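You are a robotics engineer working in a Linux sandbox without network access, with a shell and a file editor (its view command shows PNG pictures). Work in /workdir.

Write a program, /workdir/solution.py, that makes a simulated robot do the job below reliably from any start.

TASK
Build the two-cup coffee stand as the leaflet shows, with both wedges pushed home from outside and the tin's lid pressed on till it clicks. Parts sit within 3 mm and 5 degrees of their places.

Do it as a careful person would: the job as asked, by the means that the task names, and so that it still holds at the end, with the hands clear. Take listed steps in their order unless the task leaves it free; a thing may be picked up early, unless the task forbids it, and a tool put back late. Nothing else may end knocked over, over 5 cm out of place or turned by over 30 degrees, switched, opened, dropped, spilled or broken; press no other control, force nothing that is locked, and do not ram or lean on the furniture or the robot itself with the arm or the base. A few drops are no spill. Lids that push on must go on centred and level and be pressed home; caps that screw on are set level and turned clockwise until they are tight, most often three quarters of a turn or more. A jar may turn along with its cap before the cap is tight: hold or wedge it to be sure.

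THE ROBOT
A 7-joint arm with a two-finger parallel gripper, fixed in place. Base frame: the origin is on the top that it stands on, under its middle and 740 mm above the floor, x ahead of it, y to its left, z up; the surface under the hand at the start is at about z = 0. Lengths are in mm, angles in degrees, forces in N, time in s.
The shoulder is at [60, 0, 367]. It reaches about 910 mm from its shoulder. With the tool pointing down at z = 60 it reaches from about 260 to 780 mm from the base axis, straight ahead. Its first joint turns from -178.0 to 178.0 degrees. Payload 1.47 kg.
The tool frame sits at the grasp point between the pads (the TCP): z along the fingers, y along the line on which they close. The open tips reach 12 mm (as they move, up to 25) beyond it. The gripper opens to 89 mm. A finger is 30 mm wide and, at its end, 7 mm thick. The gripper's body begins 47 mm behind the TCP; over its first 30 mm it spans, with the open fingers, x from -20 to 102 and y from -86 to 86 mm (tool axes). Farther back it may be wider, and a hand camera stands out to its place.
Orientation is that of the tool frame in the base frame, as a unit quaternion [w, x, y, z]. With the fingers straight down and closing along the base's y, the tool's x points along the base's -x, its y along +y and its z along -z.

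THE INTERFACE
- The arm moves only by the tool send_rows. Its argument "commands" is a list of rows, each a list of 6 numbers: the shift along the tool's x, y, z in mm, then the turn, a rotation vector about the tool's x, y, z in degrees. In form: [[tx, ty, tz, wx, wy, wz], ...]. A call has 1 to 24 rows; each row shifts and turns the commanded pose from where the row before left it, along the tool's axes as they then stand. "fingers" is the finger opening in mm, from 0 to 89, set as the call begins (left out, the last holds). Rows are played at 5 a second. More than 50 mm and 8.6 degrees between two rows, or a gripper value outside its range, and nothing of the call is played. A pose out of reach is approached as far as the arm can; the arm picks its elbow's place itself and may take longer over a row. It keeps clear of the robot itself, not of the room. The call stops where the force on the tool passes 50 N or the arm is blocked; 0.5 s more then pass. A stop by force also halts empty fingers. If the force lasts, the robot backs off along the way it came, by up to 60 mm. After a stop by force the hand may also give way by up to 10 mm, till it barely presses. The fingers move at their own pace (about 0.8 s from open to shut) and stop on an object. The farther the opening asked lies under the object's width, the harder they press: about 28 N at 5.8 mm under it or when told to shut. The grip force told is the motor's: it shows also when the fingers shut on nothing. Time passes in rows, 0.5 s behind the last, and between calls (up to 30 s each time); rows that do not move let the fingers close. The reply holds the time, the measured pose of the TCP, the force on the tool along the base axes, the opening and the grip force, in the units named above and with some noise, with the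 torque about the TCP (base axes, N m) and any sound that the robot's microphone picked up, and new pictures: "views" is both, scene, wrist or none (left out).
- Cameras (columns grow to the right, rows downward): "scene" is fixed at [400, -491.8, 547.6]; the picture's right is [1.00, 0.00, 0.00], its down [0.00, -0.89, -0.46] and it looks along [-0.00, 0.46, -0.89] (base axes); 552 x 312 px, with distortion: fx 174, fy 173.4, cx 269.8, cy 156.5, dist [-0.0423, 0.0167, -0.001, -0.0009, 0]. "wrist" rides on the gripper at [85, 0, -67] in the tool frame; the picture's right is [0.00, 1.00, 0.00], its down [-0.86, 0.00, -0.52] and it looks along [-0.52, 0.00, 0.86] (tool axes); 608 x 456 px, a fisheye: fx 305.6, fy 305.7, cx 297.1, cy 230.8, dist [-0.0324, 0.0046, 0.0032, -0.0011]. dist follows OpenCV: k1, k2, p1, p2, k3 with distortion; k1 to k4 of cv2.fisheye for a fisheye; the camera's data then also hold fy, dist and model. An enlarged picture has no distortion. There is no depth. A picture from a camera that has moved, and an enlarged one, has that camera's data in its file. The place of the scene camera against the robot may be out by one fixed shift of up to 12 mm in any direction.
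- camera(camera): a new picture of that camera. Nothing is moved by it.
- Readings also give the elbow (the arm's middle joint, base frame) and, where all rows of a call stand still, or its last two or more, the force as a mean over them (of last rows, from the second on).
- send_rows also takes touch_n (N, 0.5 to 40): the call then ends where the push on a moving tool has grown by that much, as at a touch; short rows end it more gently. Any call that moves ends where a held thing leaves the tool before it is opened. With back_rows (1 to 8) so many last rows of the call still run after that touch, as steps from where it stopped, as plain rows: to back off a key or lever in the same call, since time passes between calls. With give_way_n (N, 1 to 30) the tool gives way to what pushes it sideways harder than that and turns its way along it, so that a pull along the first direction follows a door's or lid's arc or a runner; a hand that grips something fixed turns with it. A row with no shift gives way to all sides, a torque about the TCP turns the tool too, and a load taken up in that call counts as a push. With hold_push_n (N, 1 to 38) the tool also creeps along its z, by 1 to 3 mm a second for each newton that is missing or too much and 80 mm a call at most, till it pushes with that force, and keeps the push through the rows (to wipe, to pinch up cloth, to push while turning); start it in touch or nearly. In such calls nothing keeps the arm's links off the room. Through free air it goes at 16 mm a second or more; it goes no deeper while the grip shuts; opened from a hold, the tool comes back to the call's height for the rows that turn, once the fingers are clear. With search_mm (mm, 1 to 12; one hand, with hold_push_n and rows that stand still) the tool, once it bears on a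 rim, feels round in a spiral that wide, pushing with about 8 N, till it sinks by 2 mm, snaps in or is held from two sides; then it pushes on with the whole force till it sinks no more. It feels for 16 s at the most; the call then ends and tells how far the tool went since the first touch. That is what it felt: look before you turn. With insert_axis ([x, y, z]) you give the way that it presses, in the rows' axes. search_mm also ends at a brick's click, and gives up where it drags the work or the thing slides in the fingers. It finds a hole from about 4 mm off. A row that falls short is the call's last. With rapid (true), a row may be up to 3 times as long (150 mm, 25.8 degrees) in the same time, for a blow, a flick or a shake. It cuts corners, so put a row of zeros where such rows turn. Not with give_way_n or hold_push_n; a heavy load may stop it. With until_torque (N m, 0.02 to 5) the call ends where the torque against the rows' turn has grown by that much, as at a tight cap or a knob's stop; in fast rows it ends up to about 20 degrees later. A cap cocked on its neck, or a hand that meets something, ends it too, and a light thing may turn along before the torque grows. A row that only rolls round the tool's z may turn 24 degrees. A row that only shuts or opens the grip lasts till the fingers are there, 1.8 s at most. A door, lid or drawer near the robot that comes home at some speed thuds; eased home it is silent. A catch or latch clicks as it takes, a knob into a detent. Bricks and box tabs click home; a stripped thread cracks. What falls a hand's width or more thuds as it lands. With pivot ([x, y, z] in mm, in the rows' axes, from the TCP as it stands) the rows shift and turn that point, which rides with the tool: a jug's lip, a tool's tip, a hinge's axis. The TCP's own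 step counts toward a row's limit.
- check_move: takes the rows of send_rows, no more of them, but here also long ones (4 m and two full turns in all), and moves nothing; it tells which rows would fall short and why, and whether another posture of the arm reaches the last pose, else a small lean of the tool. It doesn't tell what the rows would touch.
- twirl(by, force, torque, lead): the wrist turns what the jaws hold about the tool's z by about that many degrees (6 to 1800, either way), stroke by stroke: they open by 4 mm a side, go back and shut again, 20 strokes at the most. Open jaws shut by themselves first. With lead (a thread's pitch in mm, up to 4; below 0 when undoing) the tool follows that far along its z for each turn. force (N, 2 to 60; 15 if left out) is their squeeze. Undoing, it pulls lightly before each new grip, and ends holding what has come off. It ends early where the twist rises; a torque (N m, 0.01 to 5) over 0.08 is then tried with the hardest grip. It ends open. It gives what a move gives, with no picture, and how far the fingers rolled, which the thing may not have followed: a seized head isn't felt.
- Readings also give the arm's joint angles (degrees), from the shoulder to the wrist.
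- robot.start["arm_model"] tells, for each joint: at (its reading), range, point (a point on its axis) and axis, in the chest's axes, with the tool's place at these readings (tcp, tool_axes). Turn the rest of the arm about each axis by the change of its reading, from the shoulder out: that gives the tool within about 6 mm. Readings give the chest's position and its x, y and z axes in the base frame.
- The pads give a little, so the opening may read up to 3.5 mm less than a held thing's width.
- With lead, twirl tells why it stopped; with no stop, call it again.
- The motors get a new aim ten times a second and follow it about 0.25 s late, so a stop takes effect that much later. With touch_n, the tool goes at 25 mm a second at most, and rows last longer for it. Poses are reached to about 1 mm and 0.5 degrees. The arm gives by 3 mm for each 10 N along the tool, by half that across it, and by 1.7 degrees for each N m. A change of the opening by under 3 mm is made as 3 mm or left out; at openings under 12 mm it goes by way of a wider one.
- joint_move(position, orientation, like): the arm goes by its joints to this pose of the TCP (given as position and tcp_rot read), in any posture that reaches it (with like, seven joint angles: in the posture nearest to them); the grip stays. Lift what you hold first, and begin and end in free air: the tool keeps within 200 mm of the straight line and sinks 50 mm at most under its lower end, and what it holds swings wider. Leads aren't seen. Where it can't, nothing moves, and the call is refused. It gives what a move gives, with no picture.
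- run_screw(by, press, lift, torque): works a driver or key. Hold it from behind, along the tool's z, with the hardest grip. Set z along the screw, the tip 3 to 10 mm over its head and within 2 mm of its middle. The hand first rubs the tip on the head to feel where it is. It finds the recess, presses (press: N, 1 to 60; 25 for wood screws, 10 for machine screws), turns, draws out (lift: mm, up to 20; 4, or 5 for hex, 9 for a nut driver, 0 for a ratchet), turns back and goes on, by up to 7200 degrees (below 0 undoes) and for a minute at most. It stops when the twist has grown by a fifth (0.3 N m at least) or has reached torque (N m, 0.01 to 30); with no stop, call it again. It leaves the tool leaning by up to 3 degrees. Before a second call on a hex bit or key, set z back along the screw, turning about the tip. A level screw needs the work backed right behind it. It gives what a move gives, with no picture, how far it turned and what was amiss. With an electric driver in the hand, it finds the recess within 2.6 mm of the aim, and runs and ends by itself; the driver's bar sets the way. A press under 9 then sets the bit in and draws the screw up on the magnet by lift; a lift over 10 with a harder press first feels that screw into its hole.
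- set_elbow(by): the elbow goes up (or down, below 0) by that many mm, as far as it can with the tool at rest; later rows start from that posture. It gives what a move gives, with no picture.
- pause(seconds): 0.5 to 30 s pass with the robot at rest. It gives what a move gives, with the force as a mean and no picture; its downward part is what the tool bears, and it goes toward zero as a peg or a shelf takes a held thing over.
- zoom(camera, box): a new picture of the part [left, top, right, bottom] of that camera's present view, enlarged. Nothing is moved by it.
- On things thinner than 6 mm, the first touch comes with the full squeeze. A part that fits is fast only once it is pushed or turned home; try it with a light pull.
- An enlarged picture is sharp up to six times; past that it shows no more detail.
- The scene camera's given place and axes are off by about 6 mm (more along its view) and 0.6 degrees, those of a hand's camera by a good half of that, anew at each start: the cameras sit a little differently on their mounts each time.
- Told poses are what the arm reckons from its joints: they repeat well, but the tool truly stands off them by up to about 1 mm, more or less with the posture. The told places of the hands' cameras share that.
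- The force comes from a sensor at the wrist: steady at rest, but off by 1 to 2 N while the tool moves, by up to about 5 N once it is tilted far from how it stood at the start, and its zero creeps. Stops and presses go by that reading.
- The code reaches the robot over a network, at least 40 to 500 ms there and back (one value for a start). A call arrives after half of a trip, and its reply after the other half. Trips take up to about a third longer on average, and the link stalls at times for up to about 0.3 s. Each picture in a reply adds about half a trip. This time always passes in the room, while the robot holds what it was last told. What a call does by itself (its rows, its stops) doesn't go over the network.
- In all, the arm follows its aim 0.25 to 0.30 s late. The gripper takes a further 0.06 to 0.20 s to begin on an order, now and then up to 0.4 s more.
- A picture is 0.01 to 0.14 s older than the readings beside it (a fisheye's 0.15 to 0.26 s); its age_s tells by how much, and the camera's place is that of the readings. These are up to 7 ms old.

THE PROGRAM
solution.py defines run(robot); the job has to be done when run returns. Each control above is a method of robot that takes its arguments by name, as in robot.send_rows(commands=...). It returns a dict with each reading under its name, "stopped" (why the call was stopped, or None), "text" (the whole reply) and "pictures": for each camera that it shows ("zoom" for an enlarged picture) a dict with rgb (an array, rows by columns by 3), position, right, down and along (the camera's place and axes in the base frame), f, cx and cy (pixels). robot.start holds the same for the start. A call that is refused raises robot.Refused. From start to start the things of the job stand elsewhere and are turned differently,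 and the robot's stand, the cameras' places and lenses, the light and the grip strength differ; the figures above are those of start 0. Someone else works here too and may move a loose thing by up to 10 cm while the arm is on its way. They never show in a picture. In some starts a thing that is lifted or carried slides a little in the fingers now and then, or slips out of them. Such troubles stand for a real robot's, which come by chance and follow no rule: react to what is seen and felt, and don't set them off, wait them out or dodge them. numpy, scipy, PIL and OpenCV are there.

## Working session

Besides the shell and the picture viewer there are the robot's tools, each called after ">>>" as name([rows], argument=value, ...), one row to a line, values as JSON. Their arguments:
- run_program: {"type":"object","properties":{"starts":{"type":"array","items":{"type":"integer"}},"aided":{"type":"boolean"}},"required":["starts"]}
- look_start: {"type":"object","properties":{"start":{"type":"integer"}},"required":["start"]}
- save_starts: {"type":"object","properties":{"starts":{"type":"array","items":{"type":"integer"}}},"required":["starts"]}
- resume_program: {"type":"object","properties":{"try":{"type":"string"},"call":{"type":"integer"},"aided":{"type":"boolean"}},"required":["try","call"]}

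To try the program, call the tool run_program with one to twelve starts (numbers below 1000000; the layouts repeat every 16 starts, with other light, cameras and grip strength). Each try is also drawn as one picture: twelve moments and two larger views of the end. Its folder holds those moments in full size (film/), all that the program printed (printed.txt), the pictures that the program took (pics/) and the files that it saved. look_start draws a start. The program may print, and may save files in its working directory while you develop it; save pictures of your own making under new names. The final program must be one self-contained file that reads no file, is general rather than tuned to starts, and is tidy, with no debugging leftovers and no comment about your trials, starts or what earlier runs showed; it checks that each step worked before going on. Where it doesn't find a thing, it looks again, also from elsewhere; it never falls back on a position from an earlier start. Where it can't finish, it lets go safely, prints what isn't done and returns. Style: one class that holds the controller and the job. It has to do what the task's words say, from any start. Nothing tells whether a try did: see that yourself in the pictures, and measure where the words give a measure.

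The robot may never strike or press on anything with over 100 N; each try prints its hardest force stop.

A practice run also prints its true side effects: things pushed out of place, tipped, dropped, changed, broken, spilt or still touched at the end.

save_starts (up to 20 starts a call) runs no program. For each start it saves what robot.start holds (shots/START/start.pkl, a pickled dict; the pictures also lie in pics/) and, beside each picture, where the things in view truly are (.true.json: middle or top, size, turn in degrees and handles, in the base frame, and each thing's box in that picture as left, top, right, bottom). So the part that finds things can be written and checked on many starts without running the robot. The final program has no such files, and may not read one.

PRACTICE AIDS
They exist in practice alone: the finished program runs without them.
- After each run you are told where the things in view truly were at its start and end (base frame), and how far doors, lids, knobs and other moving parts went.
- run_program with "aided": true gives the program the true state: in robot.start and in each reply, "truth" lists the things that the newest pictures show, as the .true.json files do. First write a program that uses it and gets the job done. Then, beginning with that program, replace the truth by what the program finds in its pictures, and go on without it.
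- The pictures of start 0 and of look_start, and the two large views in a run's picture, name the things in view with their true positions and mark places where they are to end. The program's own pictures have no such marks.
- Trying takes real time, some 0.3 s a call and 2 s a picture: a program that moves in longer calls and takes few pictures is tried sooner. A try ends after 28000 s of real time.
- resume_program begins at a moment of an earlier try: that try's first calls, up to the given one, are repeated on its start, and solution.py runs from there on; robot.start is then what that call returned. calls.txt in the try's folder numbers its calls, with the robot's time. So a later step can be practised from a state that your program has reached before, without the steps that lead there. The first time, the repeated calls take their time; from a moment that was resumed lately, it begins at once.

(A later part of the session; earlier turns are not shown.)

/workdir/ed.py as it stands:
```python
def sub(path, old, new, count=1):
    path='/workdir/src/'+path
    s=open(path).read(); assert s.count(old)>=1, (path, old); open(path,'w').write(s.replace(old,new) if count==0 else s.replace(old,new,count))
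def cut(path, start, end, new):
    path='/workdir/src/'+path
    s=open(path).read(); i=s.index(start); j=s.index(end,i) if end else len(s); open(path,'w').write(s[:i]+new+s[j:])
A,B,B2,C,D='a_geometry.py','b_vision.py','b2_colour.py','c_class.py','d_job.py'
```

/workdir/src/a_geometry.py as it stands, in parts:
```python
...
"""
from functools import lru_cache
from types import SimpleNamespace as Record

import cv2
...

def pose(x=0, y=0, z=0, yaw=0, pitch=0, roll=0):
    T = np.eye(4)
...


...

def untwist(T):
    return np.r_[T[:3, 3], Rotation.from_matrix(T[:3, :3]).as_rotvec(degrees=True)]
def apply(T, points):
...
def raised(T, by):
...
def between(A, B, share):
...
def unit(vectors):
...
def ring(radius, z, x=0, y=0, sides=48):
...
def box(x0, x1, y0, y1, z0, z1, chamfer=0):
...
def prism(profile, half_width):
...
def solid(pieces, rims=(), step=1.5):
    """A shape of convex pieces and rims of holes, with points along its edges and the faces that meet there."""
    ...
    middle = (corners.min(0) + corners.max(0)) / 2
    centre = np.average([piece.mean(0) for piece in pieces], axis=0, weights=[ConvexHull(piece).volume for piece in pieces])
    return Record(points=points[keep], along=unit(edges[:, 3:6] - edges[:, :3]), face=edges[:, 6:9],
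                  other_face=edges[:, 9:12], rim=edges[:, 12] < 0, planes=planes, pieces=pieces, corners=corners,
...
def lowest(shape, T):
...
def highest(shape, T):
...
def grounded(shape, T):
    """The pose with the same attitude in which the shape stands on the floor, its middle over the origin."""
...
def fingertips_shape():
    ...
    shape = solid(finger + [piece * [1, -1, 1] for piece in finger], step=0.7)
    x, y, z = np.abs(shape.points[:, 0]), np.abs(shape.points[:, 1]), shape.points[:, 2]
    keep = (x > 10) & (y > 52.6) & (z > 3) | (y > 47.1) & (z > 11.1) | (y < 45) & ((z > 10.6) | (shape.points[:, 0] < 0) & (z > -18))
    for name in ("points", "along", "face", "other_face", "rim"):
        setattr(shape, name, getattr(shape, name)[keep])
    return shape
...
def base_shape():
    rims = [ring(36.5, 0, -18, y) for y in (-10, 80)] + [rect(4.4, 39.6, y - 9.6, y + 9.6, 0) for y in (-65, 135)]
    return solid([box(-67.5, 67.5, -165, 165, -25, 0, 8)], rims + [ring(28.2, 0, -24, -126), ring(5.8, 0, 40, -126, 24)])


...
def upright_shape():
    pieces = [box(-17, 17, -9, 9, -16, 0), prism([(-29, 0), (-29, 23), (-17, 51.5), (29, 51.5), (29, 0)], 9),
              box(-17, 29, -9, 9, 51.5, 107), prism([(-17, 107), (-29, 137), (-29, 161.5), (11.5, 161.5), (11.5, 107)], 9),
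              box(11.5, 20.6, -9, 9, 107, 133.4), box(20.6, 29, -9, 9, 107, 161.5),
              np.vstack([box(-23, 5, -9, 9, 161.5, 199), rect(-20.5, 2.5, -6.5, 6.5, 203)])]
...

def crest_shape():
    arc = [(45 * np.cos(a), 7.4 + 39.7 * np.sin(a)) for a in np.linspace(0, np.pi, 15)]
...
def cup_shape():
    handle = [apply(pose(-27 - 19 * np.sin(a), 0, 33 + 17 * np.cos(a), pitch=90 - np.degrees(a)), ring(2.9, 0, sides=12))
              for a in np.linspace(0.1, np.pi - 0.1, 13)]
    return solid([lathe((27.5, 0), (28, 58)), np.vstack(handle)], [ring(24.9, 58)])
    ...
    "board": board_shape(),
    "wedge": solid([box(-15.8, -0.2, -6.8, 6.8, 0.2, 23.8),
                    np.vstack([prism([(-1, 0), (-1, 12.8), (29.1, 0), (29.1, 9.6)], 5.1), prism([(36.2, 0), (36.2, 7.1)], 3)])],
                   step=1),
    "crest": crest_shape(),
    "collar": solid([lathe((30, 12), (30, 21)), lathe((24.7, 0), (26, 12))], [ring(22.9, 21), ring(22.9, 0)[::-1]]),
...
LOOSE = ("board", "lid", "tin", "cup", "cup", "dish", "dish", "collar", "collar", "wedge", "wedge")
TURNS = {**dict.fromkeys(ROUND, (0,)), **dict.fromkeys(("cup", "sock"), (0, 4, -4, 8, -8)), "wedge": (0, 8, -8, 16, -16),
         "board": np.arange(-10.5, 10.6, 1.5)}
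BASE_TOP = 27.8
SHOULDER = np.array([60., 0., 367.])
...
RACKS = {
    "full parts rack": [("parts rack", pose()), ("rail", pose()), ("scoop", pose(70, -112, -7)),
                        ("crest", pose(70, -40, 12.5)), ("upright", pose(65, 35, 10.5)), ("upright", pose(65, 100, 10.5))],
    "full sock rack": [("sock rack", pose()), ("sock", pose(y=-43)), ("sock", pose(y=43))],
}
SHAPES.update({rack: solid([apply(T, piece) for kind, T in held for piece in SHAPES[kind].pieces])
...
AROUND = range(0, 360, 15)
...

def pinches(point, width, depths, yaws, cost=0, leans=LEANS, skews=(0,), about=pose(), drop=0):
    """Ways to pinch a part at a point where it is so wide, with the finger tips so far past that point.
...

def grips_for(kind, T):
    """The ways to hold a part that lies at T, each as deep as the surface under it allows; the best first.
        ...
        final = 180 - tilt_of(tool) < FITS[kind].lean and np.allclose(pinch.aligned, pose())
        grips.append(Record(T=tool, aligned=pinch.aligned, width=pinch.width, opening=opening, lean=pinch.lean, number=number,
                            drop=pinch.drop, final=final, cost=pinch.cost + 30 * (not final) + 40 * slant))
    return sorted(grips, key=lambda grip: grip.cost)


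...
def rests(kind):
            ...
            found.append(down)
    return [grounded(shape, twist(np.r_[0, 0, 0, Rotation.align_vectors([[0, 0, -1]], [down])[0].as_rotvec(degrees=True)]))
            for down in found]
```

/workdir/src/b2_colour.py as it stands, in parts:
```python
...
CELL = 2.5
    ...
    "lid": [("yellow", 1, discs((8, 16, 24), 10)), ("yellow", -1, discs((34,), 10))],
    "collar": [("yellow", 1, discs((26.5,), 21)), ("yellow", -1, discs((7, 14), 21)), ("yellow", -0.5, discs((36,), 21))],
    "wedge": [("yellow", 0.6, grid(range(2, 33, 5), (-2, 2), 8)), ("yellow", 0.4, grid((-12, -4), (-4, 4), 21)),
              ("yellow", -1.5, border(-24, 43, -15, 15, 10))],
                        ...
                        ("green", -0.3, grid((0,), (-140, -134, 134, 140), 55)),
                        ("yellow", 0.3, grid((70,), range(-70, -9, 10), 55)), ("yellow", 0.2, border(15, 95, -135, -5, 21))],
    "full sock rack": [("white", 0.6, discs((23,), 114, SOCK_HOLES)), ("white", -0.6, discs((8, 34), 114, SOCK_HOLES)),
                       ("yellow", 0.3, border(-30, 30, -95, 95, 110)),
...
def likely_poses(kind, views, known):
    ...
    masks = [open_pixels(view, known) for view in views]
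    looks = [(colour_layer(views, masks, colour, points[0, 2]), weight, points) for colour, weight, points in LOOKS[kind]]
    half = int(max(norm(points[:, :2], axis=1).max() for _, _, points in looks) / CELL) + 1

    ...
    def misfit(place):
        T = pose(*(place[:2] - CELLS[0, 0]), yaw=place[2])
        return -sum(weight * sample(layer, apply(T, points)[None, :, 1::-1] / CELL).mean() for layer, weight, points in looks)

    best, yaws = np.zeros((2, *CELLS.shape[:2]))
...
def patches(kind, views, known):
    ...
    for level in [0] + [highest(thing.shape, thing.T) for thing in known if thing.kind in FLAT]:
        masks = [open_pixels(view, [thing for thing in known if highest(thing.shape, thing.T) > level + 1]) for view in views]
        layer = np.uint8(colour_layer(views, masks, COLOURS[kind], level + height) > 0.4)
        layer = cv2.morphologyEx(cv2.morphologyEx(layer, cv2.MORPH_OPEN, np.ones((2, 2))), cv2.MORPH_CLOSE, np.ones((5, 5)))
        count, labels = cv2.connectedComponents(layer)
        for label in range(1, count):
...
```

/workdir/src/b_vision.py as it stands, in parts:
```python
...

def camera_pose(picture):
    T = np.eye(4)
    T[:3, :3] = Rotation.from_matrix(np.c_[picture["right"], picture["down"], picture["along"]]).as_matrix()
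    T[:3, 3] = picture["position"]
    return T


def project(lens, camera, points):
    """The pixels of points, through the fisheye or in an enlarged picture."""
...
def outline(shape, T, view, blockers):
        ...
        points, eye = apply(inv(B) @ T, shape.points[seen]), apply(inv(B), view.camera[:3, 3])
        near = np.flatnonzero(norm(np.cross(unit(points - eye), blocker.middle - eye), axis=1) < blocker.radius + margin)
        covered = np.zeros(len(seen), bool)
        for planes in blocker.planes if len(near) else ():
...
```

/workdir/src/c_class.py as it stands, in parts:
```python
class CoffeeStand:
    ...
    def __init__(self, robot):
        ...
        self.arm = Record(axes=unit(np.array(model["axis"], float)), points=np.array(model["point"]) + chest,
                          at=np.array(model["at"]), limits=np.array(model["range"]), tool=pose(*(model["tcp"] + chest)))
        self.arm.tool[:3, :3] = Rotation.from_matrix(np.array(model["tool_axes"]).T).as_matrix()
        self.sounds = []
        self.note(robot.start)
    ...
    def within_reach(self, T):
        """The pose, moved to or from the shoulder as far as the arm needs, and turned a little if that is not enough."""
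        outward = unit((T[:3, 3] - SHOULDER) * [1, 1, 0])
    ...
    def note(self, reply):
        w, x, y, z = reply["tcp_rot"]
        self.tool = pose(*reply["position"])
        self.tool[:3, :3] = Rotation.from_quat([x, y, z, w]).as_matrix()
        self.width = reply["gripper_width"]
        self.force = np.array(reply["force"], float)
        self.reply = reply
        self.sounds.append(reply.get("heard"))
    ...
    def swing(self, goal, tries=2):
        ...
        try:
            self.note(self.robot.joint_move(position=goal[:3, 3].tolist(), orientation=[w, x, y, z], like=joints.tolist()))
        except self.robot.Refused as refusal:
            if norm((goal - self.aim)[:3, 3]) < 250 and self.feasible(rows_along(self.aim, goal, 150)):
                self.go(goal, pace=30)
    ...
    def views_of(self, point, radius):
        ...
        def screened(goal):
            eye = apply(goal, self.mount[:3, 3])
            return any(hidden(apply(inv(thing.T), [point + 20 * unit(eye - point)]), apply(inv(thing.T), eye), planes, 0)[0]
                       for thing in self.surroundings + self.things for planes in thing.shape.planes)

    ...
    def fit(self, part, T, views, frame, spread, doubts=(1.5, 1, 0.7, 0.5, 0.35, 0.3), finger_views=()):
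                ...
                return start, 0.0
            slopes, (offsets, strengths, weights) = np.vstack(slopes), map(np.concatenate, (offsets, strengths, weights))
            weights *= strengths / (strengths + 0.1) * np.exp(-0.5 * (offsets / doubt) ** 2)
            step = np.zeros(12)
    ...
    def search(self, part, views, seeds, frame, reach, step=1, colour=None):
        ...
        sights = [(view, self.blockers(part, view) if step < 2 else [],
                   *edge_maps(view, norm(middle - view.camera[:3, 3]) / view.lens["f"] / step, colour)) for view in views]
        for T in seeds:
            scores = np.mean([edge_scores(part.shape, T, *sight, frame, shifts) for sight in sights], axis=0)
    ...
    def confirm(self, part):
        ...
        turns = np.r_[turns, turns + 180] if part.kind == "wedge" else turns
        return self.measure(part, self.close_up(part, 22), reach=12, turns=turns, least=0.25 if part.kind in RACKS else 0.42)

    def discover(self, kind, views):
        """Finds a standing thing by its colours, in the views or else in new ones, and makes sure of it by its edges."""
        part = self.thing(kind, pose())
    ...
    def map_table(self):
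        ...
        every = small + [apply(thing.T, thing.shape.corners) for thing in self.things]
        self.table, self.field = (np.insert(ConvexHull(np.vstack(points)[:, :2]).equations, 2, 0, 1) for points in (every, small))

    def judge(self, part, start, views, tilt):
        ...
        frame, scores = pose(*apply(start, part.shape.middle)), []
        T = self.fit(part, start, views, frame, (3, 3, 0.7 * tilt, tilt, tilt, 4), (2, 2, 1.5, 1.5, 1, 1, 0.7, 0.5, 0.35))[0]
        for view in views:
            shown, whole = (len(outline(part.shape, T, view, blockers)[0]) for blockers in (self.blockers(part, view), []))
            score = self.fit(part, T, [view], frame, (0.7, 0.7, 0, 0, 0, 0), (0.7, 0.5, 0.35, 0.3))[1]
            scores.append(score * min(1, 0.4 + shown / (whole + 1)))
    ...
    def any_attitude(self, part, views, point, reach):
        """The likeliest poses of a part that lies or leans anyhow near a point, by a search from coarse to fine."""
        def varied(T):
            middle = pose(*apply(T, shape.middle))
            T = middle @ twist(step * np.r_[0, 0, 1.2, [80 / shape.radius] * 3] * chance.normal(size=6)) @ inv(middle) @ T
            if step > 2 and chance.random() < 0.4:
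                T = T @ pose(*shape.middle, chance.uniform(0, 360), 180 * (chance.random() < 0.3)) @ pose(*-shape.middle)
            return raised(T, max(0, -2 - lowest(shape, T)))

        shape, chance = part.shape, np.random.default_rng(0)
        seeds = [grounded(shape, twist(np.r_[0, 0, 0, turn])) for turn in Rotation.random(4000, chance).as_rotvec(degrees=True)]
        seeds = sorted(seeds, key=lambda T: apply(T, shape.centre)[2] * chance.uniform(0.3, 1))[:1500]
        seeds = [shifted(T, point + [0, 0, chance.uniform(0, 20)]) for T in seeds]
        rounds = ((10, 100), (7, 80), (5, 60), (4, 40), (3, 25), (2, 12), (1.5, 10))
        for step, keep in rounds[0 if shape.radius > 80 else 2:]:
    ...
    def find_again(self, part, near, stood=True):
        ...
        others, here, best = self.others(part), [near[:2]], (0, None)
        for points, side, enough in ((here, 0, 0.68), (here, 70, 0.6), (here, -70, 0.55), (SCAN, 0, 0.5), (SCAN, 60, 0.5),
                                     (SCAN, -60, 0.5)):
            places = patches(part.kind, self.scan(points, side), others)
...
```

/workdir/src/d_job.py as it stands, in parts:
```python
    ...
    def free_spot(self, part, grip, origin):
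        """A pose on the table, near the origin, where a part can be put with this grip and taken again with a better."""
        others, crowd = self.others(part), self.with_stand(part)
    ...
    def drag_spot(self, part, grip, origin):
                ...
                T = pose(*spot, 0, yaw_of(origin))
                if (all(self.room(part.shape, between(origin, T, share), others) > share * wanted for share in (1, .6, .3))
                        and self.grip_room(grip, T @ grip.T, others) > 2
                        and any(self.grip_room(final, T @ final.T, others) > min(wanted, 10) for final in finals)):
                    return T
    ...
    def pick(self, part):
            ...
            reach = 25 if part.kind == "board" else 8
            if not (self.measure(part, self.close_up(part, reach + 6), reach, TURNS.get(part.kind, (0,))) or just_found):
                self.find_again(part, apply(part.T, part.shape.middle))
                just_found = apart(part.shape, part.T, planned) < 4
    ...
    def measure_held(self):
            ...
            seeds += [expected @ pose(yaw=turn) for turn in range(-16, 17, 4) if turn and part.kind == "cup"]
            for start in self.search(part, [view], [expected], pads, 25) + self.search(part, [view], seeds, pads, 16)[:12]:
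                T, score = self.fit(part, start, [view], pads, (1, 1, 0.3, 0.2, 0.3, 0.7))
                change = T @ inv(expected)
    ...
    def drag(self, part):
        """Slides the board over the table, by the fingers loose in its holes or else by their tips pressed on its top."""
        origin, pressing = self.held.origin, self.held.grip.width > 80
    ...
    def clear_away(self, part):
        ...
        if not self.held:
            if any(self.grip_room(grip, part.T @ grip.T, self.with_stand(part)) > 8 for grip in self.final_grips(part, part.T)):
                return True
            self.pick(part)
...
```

```bash
cd /workdir; rm -rf tmp/src_049; cp -r src tmp/src_049; python - <<'E'
from ed import *
sub(A,'''    centre = np.average([piece.mean(0) for piece in pieces], axis=0, weights=[ConvexHull(piece).volume for piece in pieces])
''','''    volumes = [ConvexHull(piece).volume for piece in pieces]
    centre = np.average([piece.mean(0) for piece in pieces], axis=0, weights=volumes)
''')
sub(A,'''    x, y, z = np.abs(shape.points[:, 0]), np.abs(shape.points[:, 1]), shape.points[:, 2]
    keep = (x > 10) & (y > 52.6) & (z > 3) | (y > 47.1) & (z > 11.1) | (y < 45) & ((z > 10.6) | (shape.points[:, 0] < 0) & (z > -18))
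''','''    x, y, z = shape.points[:, 0], np.abs(shape.points[:, 1]), shape.points[:, 2]
    backs, ends = (np.abs(x) > 10) & (y > 52.6) & (z > 3), (y > 47.1) & (z > 11.1)
    pads = (y < 45) & ((z > 10.6) | (x < 0) & (z > -18))
''')
sub(A,'getattr(shape, name)[keep])','getattr(shape, name)[backs | ends | pads])')
sub(A,'''    return solid([box(-67.5, 67.5, -165, 165, -25, 0, 8)], rims + [ring(28.2, 0, -24, -126), ring(5.8, 0, 40, -126, 24)])
''','''    rims += [ring(28.2, 0, -24, -126), ring(5.8, 0, 40, -126, 24)]
    return solid([box(-67.5, 67.5, -165, 165, -25, 0, 8)], rims)
''')
sub(A,'''              box(-17, 29, -9, 9, 51.5, 107), prism(''','''              box(-17, 29, -9, 9, 51.5, 107),
              prism(''')
sub(A,'''    handle = [apply(pose(-27 - 19 * np.sin(a), 0, 33 + 17 * np.cos(a), pitch=90 - np.degrees(a)), ring(2.9, 0, sides=12))
''','''    section = ring(2.9, 0, sides=12)
    handle = [apply(pose(-27 - 19 * np.sin(a), 0, 33 + 17 * np.cos(a), pitch=90 - np.degrees(a)), section)
''')
cut(A,'    "wedge": solid([box(-15.8','    "crest": crest_shape(),','    "wedge": wedge_shape(),\n')
sub(A,'def crest_shape():','''def wedge_shape():
    blade = [prism([(-1, 0), (-1, 12.8), (29.1, 0), (29.1, 9.6)], 5.1), prism([(36.2, 0), (36.2, 7.1)], 3)]
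    return solid([box(-15.8, -0.2, -6.8, 6.8, 0.2, 23.8), np.vstack(blade)], step=1)


def crest_shape():''')
cut(A,'TURNS = {','BASE_TOP =','''
# The turns that are tried when a kind is measured near where it is thought to lie.
TURNS = {**dict.fromkeys(ROUND, (0,)), **dict.fromkeys(("cup", "sock"), (0, 4, -4, 8, -8)),
         "wedge": (0, 8, -8, 16, -16), "board": np.arange(-10.5, 10.6, 1.5)}

''')
cut(A,'    "full parts rack": [("parts rack"','    "full sock rack": [("sock','''    "full parts rack": [("parts rack", pose()), ("rail", pose()),
                        ("scoop", pose(70, -112, -7)), ("crest", pose(70, -40, 12.5)),
                        ("upright", pose(65, 35, 10.5)), ("upright", pose(65, 100, 10.5))],
''')
cut(A,'def pinches(point','def grips_for','''def pinches(points, width, depths, yaws, cost=0, leans=LEANS, skews=(0,), about=pose(), drop=0):
    """Ways to pinch a part at points where it is so wide, with the finger tips so far past the point.

    The yaws turn round the z axis of about. A skew pinch closes aslant, and turns the part by so much. Where the
    fingers reach below a flange, the part has to drop the last bit into its seat.
    """
    ways = product(np.reshape(points, (-1, 3)), enumerate(yaws), enumerate(depths), leans, skews)
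    return [Record(frame=pose(*point) @ about @ pose(yaw=yaw + skew), width=width, depth=depth, lean=lean, drop=drop,
                   aligned=pose(*point, skew) @ inv(pose(*point)),
                   cost=cost + abs(lean) / 3 + 8 * shallow + 4 * rank * (len(yaws) == 2) + 2 * abs(skew))
            for point, (rank, yaw), (shallow, depth), lean, skew in ways]


def board_pinches():
    """The web between the board's holes, with the hand upright or leaning; or the open fingers' tips on its top."""
    found = pinches((-15.5, 0, 8), 46, (6,), (180, 0), leans=(0,))
    for (x, z, lean), side in product(((6, 9.5, 25), (9, 11, 35), (10.5, 12.5, 45)), (-1, 1)):
        found += pinches((-15.5 + side * x, 0, z), 46, (0,), (90 - 90 * side,), 2 * side + 2, (lean,))
    for x, lean in product((20, 36), (15, 25, 35, 42)):
        found += pinches((x, 0, 17 + 15 * np.sin(np.radians(lean))), 87, (0,), (180, 0), 25 + x / 5, (lean,))
    return found


# The first pinch of each kind is the usual one; the others are for a part that is hemmed in or has fallen over.
PINCHES = {
    "dish": pinches((0, 0, 13), 70, (8.7,), AROUND),
    "cup": pinches((0, 0, 42), 56, (12,), (0, 180)) + pinches((0, 0, 42), 56, (12, 4), AROUND, 30),
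    "tin": pinches((0, 0, 44), 54, (12,), AROUND),
    "scoop": (pinches((3.1, 0, 97), 16, (19,), (90, -90))
              + pinches((0, 0, 46), 10, (8, 4), AROUND, 30)
              + pinches([(0, 0, 66), (0, 0, 12)], 10, (4,), AROUND, 50, LEANS[:5])
              + pinches((-1, 0, 98), 34, (8, 4), (0, 180), 50, LEANS[:5])),
    "lid": pinches((0, 0, 22), 20, (10,), AROUND) + pinches((0, 0, 8), 56, (8,), AROUND, 50),
    "upright": (pinches((-9, 0, 185), 18, (15,), (180, 0))
                + pinches((-9, 0, 180), 28, (12,), (90, -90), 30)
                + pinches((6, 0, 85), 46, (12, 3), (90, -90), 25)
                + pinches([(3, 0, 125), (3, 0, 85), (3, 0, 45)], 18, (12, 0), (180, 0), 25)
                + pinches([(0, 0, 150), (0, 0, 12)], 58, (12, 3), (90, -90), 40)
                + pinches((0, 0, -17), 34, (8,), (90, -90), 60)),
    "rail": (pinches((0, 30, 38), 8, (16,), (-90,)) + pinches((0, -30, 38), 8, (16,), (90,))
             + pinches((0, 0, 24), 48, (4,), (0, 180), 20, about=pose(roll=90))
             + pinches([(0, 60, 24), (0, -60, 24)], 48, (4,), (0, 180), 30, about=pose(roll=90))),
    "board": board_pinches(),
    "wedge": (pinches((-8, 0, 14), 14, (11.5,), (180, 0), skews=SKEWS)
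              + pinches((-8, 0, 25), 16, (10.5, 6), (90, -90), 12, skews=SKEWS)
              + pinches([(-17, 0, 18), (1, 0, 18)], 14, (8,), (180, 0), 14, skews=SKEWS)
              + pinches([(19, 0, 7), (28, 0, 7)], 10, (5,), (180, 0), 16, skews=SKEWS)),
    "crest": (pinches((0, 0, 30), 6, (16, 4), (90, -90))
              + pinches((0, 0, 26), 83, (4,), (0, 180), 30)
              + pinches((0, 0, 17.5), 59, (4,), (0, 180), 20, about=pose(roll=90))),
    "collar": pinches((0, 0, 17), 60, (10, 4), AROUND, drop=6),
    "sock": (pinches((-60, 0, 9), 12, (19, 9), (180, 0))
             + pinches((-58, 0, 9), 12, (8,), AROUND, 20, about=pose(pitch=90))
             + pinches((0, 0, 2), 54, (6,), AROUND, 30, drop=18)),
}


''')
sub(A,'from functools import lru_cache\n','from functools import lru_cache\nfrom itertools import product\n')
cut(A,'        grips.append(Record(T=tool','    return sorted(grips','''        grips.append(Record(T=tool, aligned=pinch.aligned, width=pinch.width, opening=opening, lean=pinch.lean,
                            number=number, drop=pinch.drop, final=final,
                            cost=pinch.cost + 30 * (not final) + 40 * slant))
''')
cut(A,'    return [grounded(shape, twist(np.r_[0, 0, 0, Rotation.align',None,'''    return [grounded(shape, rotated(Rotation.align_vectors([[0, 0, -1]], [down])[0])) for down in found]
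''')
cut(A,'def pose(x=0','def untwist','''def rotated(rotation, position=(0, 0, 0)):
    T = np.eye(4)
    T[:3, :3], T[:3, 3] = rotation.as_matrix(), position
    return T


def pose(x=0, y=0, z=0, yaw=0, pitch=0, roll=0):
    return rotated(Rotation.from_euler("ZYX", [yaw, pitch, roll], degrees=True), (x, y, z))


def twist(six):
    """The pose made of a shift and a rotation vector."""
    return rotated(Rotation.from_rotvec(six[3:], degrees=True), six[:3])


''')
cut(B,'def camera_pose','def project','''def camera_pose(picture):
    axes = np.c_[picture["right"], picture["down"], picture["along"]]
    return rotated(Rotation.from_matrix(axes), picture["position"])


''')
sub(B,'''        near = np.flatnonzero(norm(np.cross(unit(points - eye), blocker.middle - eye), axis=1) < blocker.radius + margin)
''','''        passing = norm(np.cross(unit(points - eye), blocker.middle - eye), axis=1)
        near = np.flatnonzero(passing < blocker.radius + margin)
''')
sub(B2,'''("yellow", -1, discs((7, 14), 21)), ("yellow", -0.5''','''("yellow", -1, discs((7, 14), 21)),
               ("yellow", -0.5''')
sub(B2,''' range(-70, -9, 10), 55)), ("yellow"''',''' range(-70, -9, 10), 55)),
                        ("yellow"''')
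sub(B2,'''weight, points) for colour, weight, points in LOOKS[kind]]''','''weight, points)
             for colour, weight, points in LOOKS[kind]]''')
sub(B2,''' / CELL).mean() for layer, weight, points in looks)''',''' / CELL).mean()
                    for layer, weight, points in looks)''')
sub(B2,'''        masks = [open_pixels(view, [thing for thing in known if highest(thing.shape, thing.T) > level + 1]) for view in views]
''','''        higher = [thing for thing in known if highest(thing.shape, thing.T) > level + 1]
        masks = [open_pixels(view, higher) for view in views]
''')
sub(B2,'''        layer = cv2.morphologyEx(cv2.morphologyEx(layer, cv2.MORPH_OPEN, np.ones((2, 2))), cv2.MORPH_CLOSE, np.ones((5, 5)))
''','''        layer = cv2.morphologyEx(layer, cv2.MORPH_OPEN, np.ones((2, 2)))
        layer = cv2.morphologyEx(layer, cv2.MORPH_CLOSE, np.ones((5, 5)))
''')
sub(C,'''"""The pose, moved to or from the shoulder as far as the arm needs, and turned a little if that is not enough."""''','''"""The pose, moved to or from the shoulder as far as the arm needs, and turned a little if need be."""''')
sub(C,'''            self.note(self.robot.joint_move(position=goal[:3, 3].tolist(), orientation=[w, x, y, z], like=joints.tolist()))
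''','''            self.note(self.robot.joint_move(position=goal[:3, 3].tolist(), orientation=[w, x, y, z],
                                            like=joints.tolist()))
''')
sub(C,'''        self.tool = pose(*reply["position"])
        self.tool[:3, :3] = Rotation.from_quat([x, y, z, w]).as_matrix()
''','''        self.tool = rotated(Rotation.from_quat([x, y, z, w]), reply["position"])
''')
sub(C,'''        self.force = np.array(reply["force"], float)
''','')
sub(C,'''                          at=np.array(model["at"]), limits=np.array(model["range"]), tool=pose(*(model["tcp"] + chest)))
        self.arm.tool[:3, :3] = Rotation.from_matrix(np.array(model["tool_axes"]).T).as_matrix()
''','''                          at=np.array(model["at"]), limits=np.array(model["range"]),
                          tool=rotated(Rotation.from_matrix(np.array(model["tool_axes"]).T), model["tcp"] + chest))
''')
sub(C,'''            return any(hidden(apply(inv(thing.T), [point + 20 * unit(eye - point)]), apply(inv(thing.T), eye), planes, 0)[0]
''','''            near = point + 20 * unit(eye - point)
            return any(hidden(apply(inv(thing.T), [near]), apply(inv(thing.T), eye), planes, 0)[0]
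''')
sub(C,'''            slopes, (offsets, strengths, weights) = np.vstack(slopes), map(np.concatenate, (offsets, strengths, weights))
''','''            slopes, offsets, strengths, weights = map(np.concatenate, (slopes, offsets, strengths, weights))
''')
sub(C,''' / step, colour)) for view in views]''',''' / step, colour))
                  for view in views]''')
sub(C,'''        return self.measure(part, self.close_up(part, 22), reach=12, turns=turns, least=0.25 if part.kind in RACKS else 0.42)
''','''        return self.measure(part, self.close_up(part, 22), 12, turns, least=0.25 if part.kind in RACKS else 0.42)
''')
sub(C,'''"""Finds a standing thing by its colours, in the views or else in new ones, and makes sure of it by its edges."""''','''"""Finds a standing thing by its colours, in the views or else in new ones, and confirms it by its edges."""''')
sub(C,'''.equations, 2, 0, 1) for points in (every, small))''','''.equations, 2, 0, 1)
                                  for points in (every, small))''')
sub(C,'''        T = self.fit(part, start, views, frame, (3, 3, 0.7 * tilt, tilt, tilt, 4), (2, 2, 1.5, 1.5, 1, 1, 0.7, 0.5, 0.35))[0]
''','''        spread, doubts = (3, 3, 0.7 * tilt, tilt, tilt, 4), (2, 2, 1.5, 1.5, 1, 1, 0.7, 0.5, 0.35)
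        T = self.fit(part, start, views, frame, spread, doubts)[0]
''')
sub(C,'''            shown, whole = (len(outline(part.shape, T, view, blockers)[0]) for blockers in (self.blockers(part, view), []))
''','''            shown = len(outline(part.shape, T, view, self.blockers(part, view))[0])
            whole = len(outline(part.shape, T, view, [])[0])
''')
cut(C,'''        def varied(T):''','''        seeds = sorted(seeds, key=lambda T: apply(T, shape.centre)''','''        def varied(T):
            middle = pose(*apply(T, shape.middle))
            nudge = twist(step * np.r_[0, 0, 1.2, [80 / shape.radius] * 3] * chance.normal(size=6))
            T = middle @ nudge @ inv(middle) @ T
            if step > 2 and chance.random() < 0.4:
                spin, flip = chance.uniform(0, 360), 180 * (chance.random() < 0.3)
                T = T @ pose(*shape.middle, spin, flip) @ pose(*-shape.middle)
            return raised(T, max(0, -2 - lowest(shape, T)))

        shape, chance = part.shape, np.random.default_rng(0)
        seeds = [grounded(shape, rotated(turn)) for turn in Rotation.random(4000, chance)]
''')
sub(C,'''        for points, side, enough in ((here, 0, 0.68), (here, 70, 0.6), (here, -70, 0.55), (SCAN, 0, 0.5), (SCAN, 60, 0.5),
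                                     (SCAN, -60, 0.5)):''','''        for points, side, enough in ((here, 0, 0.68), (here, 70, 0.6), (here, -70, 0.55),
                                     (SCAN, 0, 0.5), (SCAN, 60, 0.5), (SCAN, -60, 0.5)):''')
sub(D,'''"""A pose on the table, near the origin, where a part can be put with this grip and taken again with a better."""''','''"""A pose on the table, near the origin, where this grip can put a part and a better one can take it."""''')
sub(D,'''                if (all(self.room(part.shape, between(origin, T, share), others) > share * wanted for share in (1, .6, .3))
''','''                if (all(self.room(part.shape, between(origin, T, share), others) > share * wanted
                        for share in (1, 0.6, 0.3))
''')
sub(D,'''            if not (self.measure(part, self.close_up(part, reach + 6), reach, TURNS.get(part.kind, (0,))) or just_found):
''','''            seen = self.measure(part, self.close_up(part, reach + 6), reach, TURNS.get(part.kind, (0,)))
            if not (seen or just_found):
''')
sub(D,'''            for start in self.search(part, [view], [expected], pads, 25) + self.search(part, [view], seeds, pads, 16)[:12]:
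''','''            slid, swung = self.search(part, [view], [expected], pads, 25), self.search(part, [view], seeds, pads, 16)
            for start in slid + swung[:12]:
''')
sub(D,'''"""Slides the board over the table, by the fingers loose in its holes or else by their tips pressed on its top."""''','''"""Slides the board over the table, by the fingers loose in its holes or by their tips pressed on its top."""''')
sub(D,'''            if any(self.grip_room(grip, part.T @ grip.T, self.with_stand(part)) > 8 for grip in self.final_grips(part, part.T)):
''','''            crowd = self.with_stand(part)
            if any(self.grip_room(grip, part.T @ grip.T, crowd) > 8 for grip in self.final_grips(part, part.T)):
''')
E
grep -n "self.force" src/*.py; awk 'length>120{print FILENAME":"FNR": "$0}' src/[a-d]_*.py src/b2*.py
python - <<'E'
import numpy as np, re
def load(d):
    g={}; exec(''.join(open(f'{d}/{f}').read() for f in ('a_geometry.py','b_vision.py','b2_colour.py','c_class.py','d_job.py')),g); return g
a,b=load('/workdir/tmp/src_049'),load('/workdir/src')
for k in a['PINCHES']:
    assert len(a['PINCHES'][k])==len(b['PINCHES'][k]),k
    for p,q in zip(a['PINCHES'][k],b['PINCHES'][k]):
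        for n in vars(p): assert np.allclose(getattr(p,n),getattr(q,n)),(k,n)
    assert all(np.allclose(x,y) for x,y in zip(a['rests'](k),b['rests'](k)))
for k in a['SHAPES']: assert np.allclose(a['SHAPES'][k].points,b['SHAPES'][k].points),k
assert np.allclose(a['FINGERTIPS'].points,b['FINGERTIPS'].points)
s=''.join(open(f'/workdir/src/{f}').read() for f in ('a_geometry.py','b_vision.py','b2_colour.py','c_class.py','d_job.py'))
for n in set(re.findall(r'def (\w+)',s)+re.findall(r'^([A-Z_]+) =',s,re.M)+re.findall(r'self\.(\w+) =',s)):
    if len(re.findall(rf'\b{n}\b',s))<2: print('unused',n)
print('same')
E
```

```text
unused build
unused __init__
same
```

```bash
cd /workdir; (python offline.py > tmp/o0.txt 2>&1 & sleep 3; python tmp/any3.py 1 79 > tmp/o1.txt 2>&1; wait); cut -c1-230 tmp/o0.txt; cat tmp/o1.txt
```

```text
0 wedge[#486 l30 r3->117,-530 2s] wedge[#0 l0 r12->181,-410 1s] board[#2 l25 r25->250,140 0s] collar[#215 l-38 r19->300,-560 5s] sock(#1 l-12 r7) 12s
1 wedge[#480 l22 r16->119,-550 1s] wedge[#0 l0 r23->197,-410 2s] board[#2 l25 r21->260,140 0s] sock(#1 l-12 r7) 7s
2 wedge[#24 l38 r10->174,-411 0s] wedge[#0 l0 r17->239,-510 0s] board[#2 l25 r23->260,130 0s] collar[#157 l-12 r25->200,-600 1s] collar[#79 l-12 r25->160,-600 1s] sock(#1 l-12 r7) 8s
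3 wedge[#24 l38 r8->176,-391 0s] wedge[#0 l0 r17->215,-509 0s] board[#2 l25 r25->250,150 0s] collar[#105 l-12 r25->200,-600 1s] collar[#293 l-38 r9->300,-560 4s] sock(#1 l-12 r7) 12s
4 wedge[#24 l38 r10->282,-490 1s] wedge[#39 l0 r4->163,-410 2s] board[#2 l25 r25->270,120 0s] collar[#159 l-22 r15->260,-580 2s] collar[#157 l-12 r25->200,-600 1s] sock(#1 l-12 r7) 13s
5 wedge[#213 l30 r14->294,-392 1s] wedge[#78 l0 r13->220,-490 0s] board[#2 l25 r25->230,230 1s] sock(#2 l12 r11) 9s
6 wedge[#6 l12 r4->280,-490 1s] board[#2 l25 r25->260,140 0s] collar[#157 l-12 r9->260,-580 1s] collar[#157 l-12 r25->200,-600 1s] sock(#1 l-12 r7) 11s
7 wedge[#468 l0 r17->280,-490 0s] wedge[#0 l0 r18->120,-410 1s] board[#2 l25 r25->250,170 0s] collar[#107 l-22 r25->260,-580 1s] sock(#1 l-12 r7) 8s
8 wedge[#213 l30 r18->176,-391 1s] wedge[#0 l0 r16->238,-510 0s] collar[#287 l-12 r16->260,-580 2s] collar[#157 l-12 r25->200,-600 1s] sock(#1 l-12 r7) 12s
9 wedge[#51 l22 r10->265,-491 0s] board[#2 l25 r25->250,150 1s] collar[#159 l-22 r15->260,-580 1s] collar[#105 l-12 r25->200,-600 1s] sock(#1 l-12 r7) 10s
10 wedge[#480 l22 r11->121,-390 0s] wedge[#0 l0 r17->277,-510 0s] board[#2 l25 r25->250,150 0s] collar[#291 l-30 r15->260,-580 4s] collar[#53 l-12 r25->180,-600 1s] sock(#1 l-12 r7) 11s
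11 wedge[#12 l22 r11->132,-394 0s] wedge[#0 l0 r15->260,-510 0s] board[#2 l25 r25->260,140 0s] collar[#157 l-12 r25->260,-580 1s] sock(#1 l-12 r7) 6s
12 wedge[#486 l30 r9->124,-391 0s] wedge[#39 l0 r18->83,-510 0s] board[#2 l25 r25->250,170 0s] collar[#157 l-12 r25->200,-600 1s] sock(#1 l-12 r7) 7s
13 wedge[#486 l30 r11->190,-399 3s] board[#2 l25 r25->260,130 0s] wedge(#39 l0 r25) collar[#79 l-12 r25->200,-600 1s] sock(#1 l-12 r7) 8s
14 wedge[#24 l38 r6->180,-390 0s] wedge[#51 l22 r13->211,-505 0s] board[#2 l25 r25->250,150 0s] collar[#105 l-12 r25->180,-600 1s] collar[#159 l-22 r12->260,-580 1s] sock(#1 l-12 r7) 8s
15 wedge[#207 l22 r13->179,-390 1s] wedge[#0 l0 r15->199,-510 0s] board[#2 l25 r24->240,160 0s] collar[#157 l-12 r25->180,-600 1s] sock(#1 l-12 r7) 7s
16 91 off [-45.   5.  65.] 0.86 true 0.86 err 0.0 [410. -94.  24.  -3.  57. -11.] 35s
16 113 off [28.  2. 65.] 0.79 true 0.78 err 0.0 [410. -94.  24.  -3.  57. -12.] 40s
16 117 off [-62. -28.  65.] 0.87 true 0.87 err 1.0 [410. -94.  23.  -3.  56. -12.] 36s
25 94 off [-64.  39.  10.] 0.70 true 0.70 err 5.0 [ 488. -124.   23.   -6.   30.  -90.] 34s
28 85 off [-67.   1.  68.] 0.63 true 0.62 err 1.0 [414. -95.  22.  -2.  53.   0.] 33s
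```

```bash
cd /workdir; ./mk.sh 'DROPS=["cup|dish","scoop|tin","rail","board|wedge","crest|collar","sock"]'
```

```text
(no output)
```

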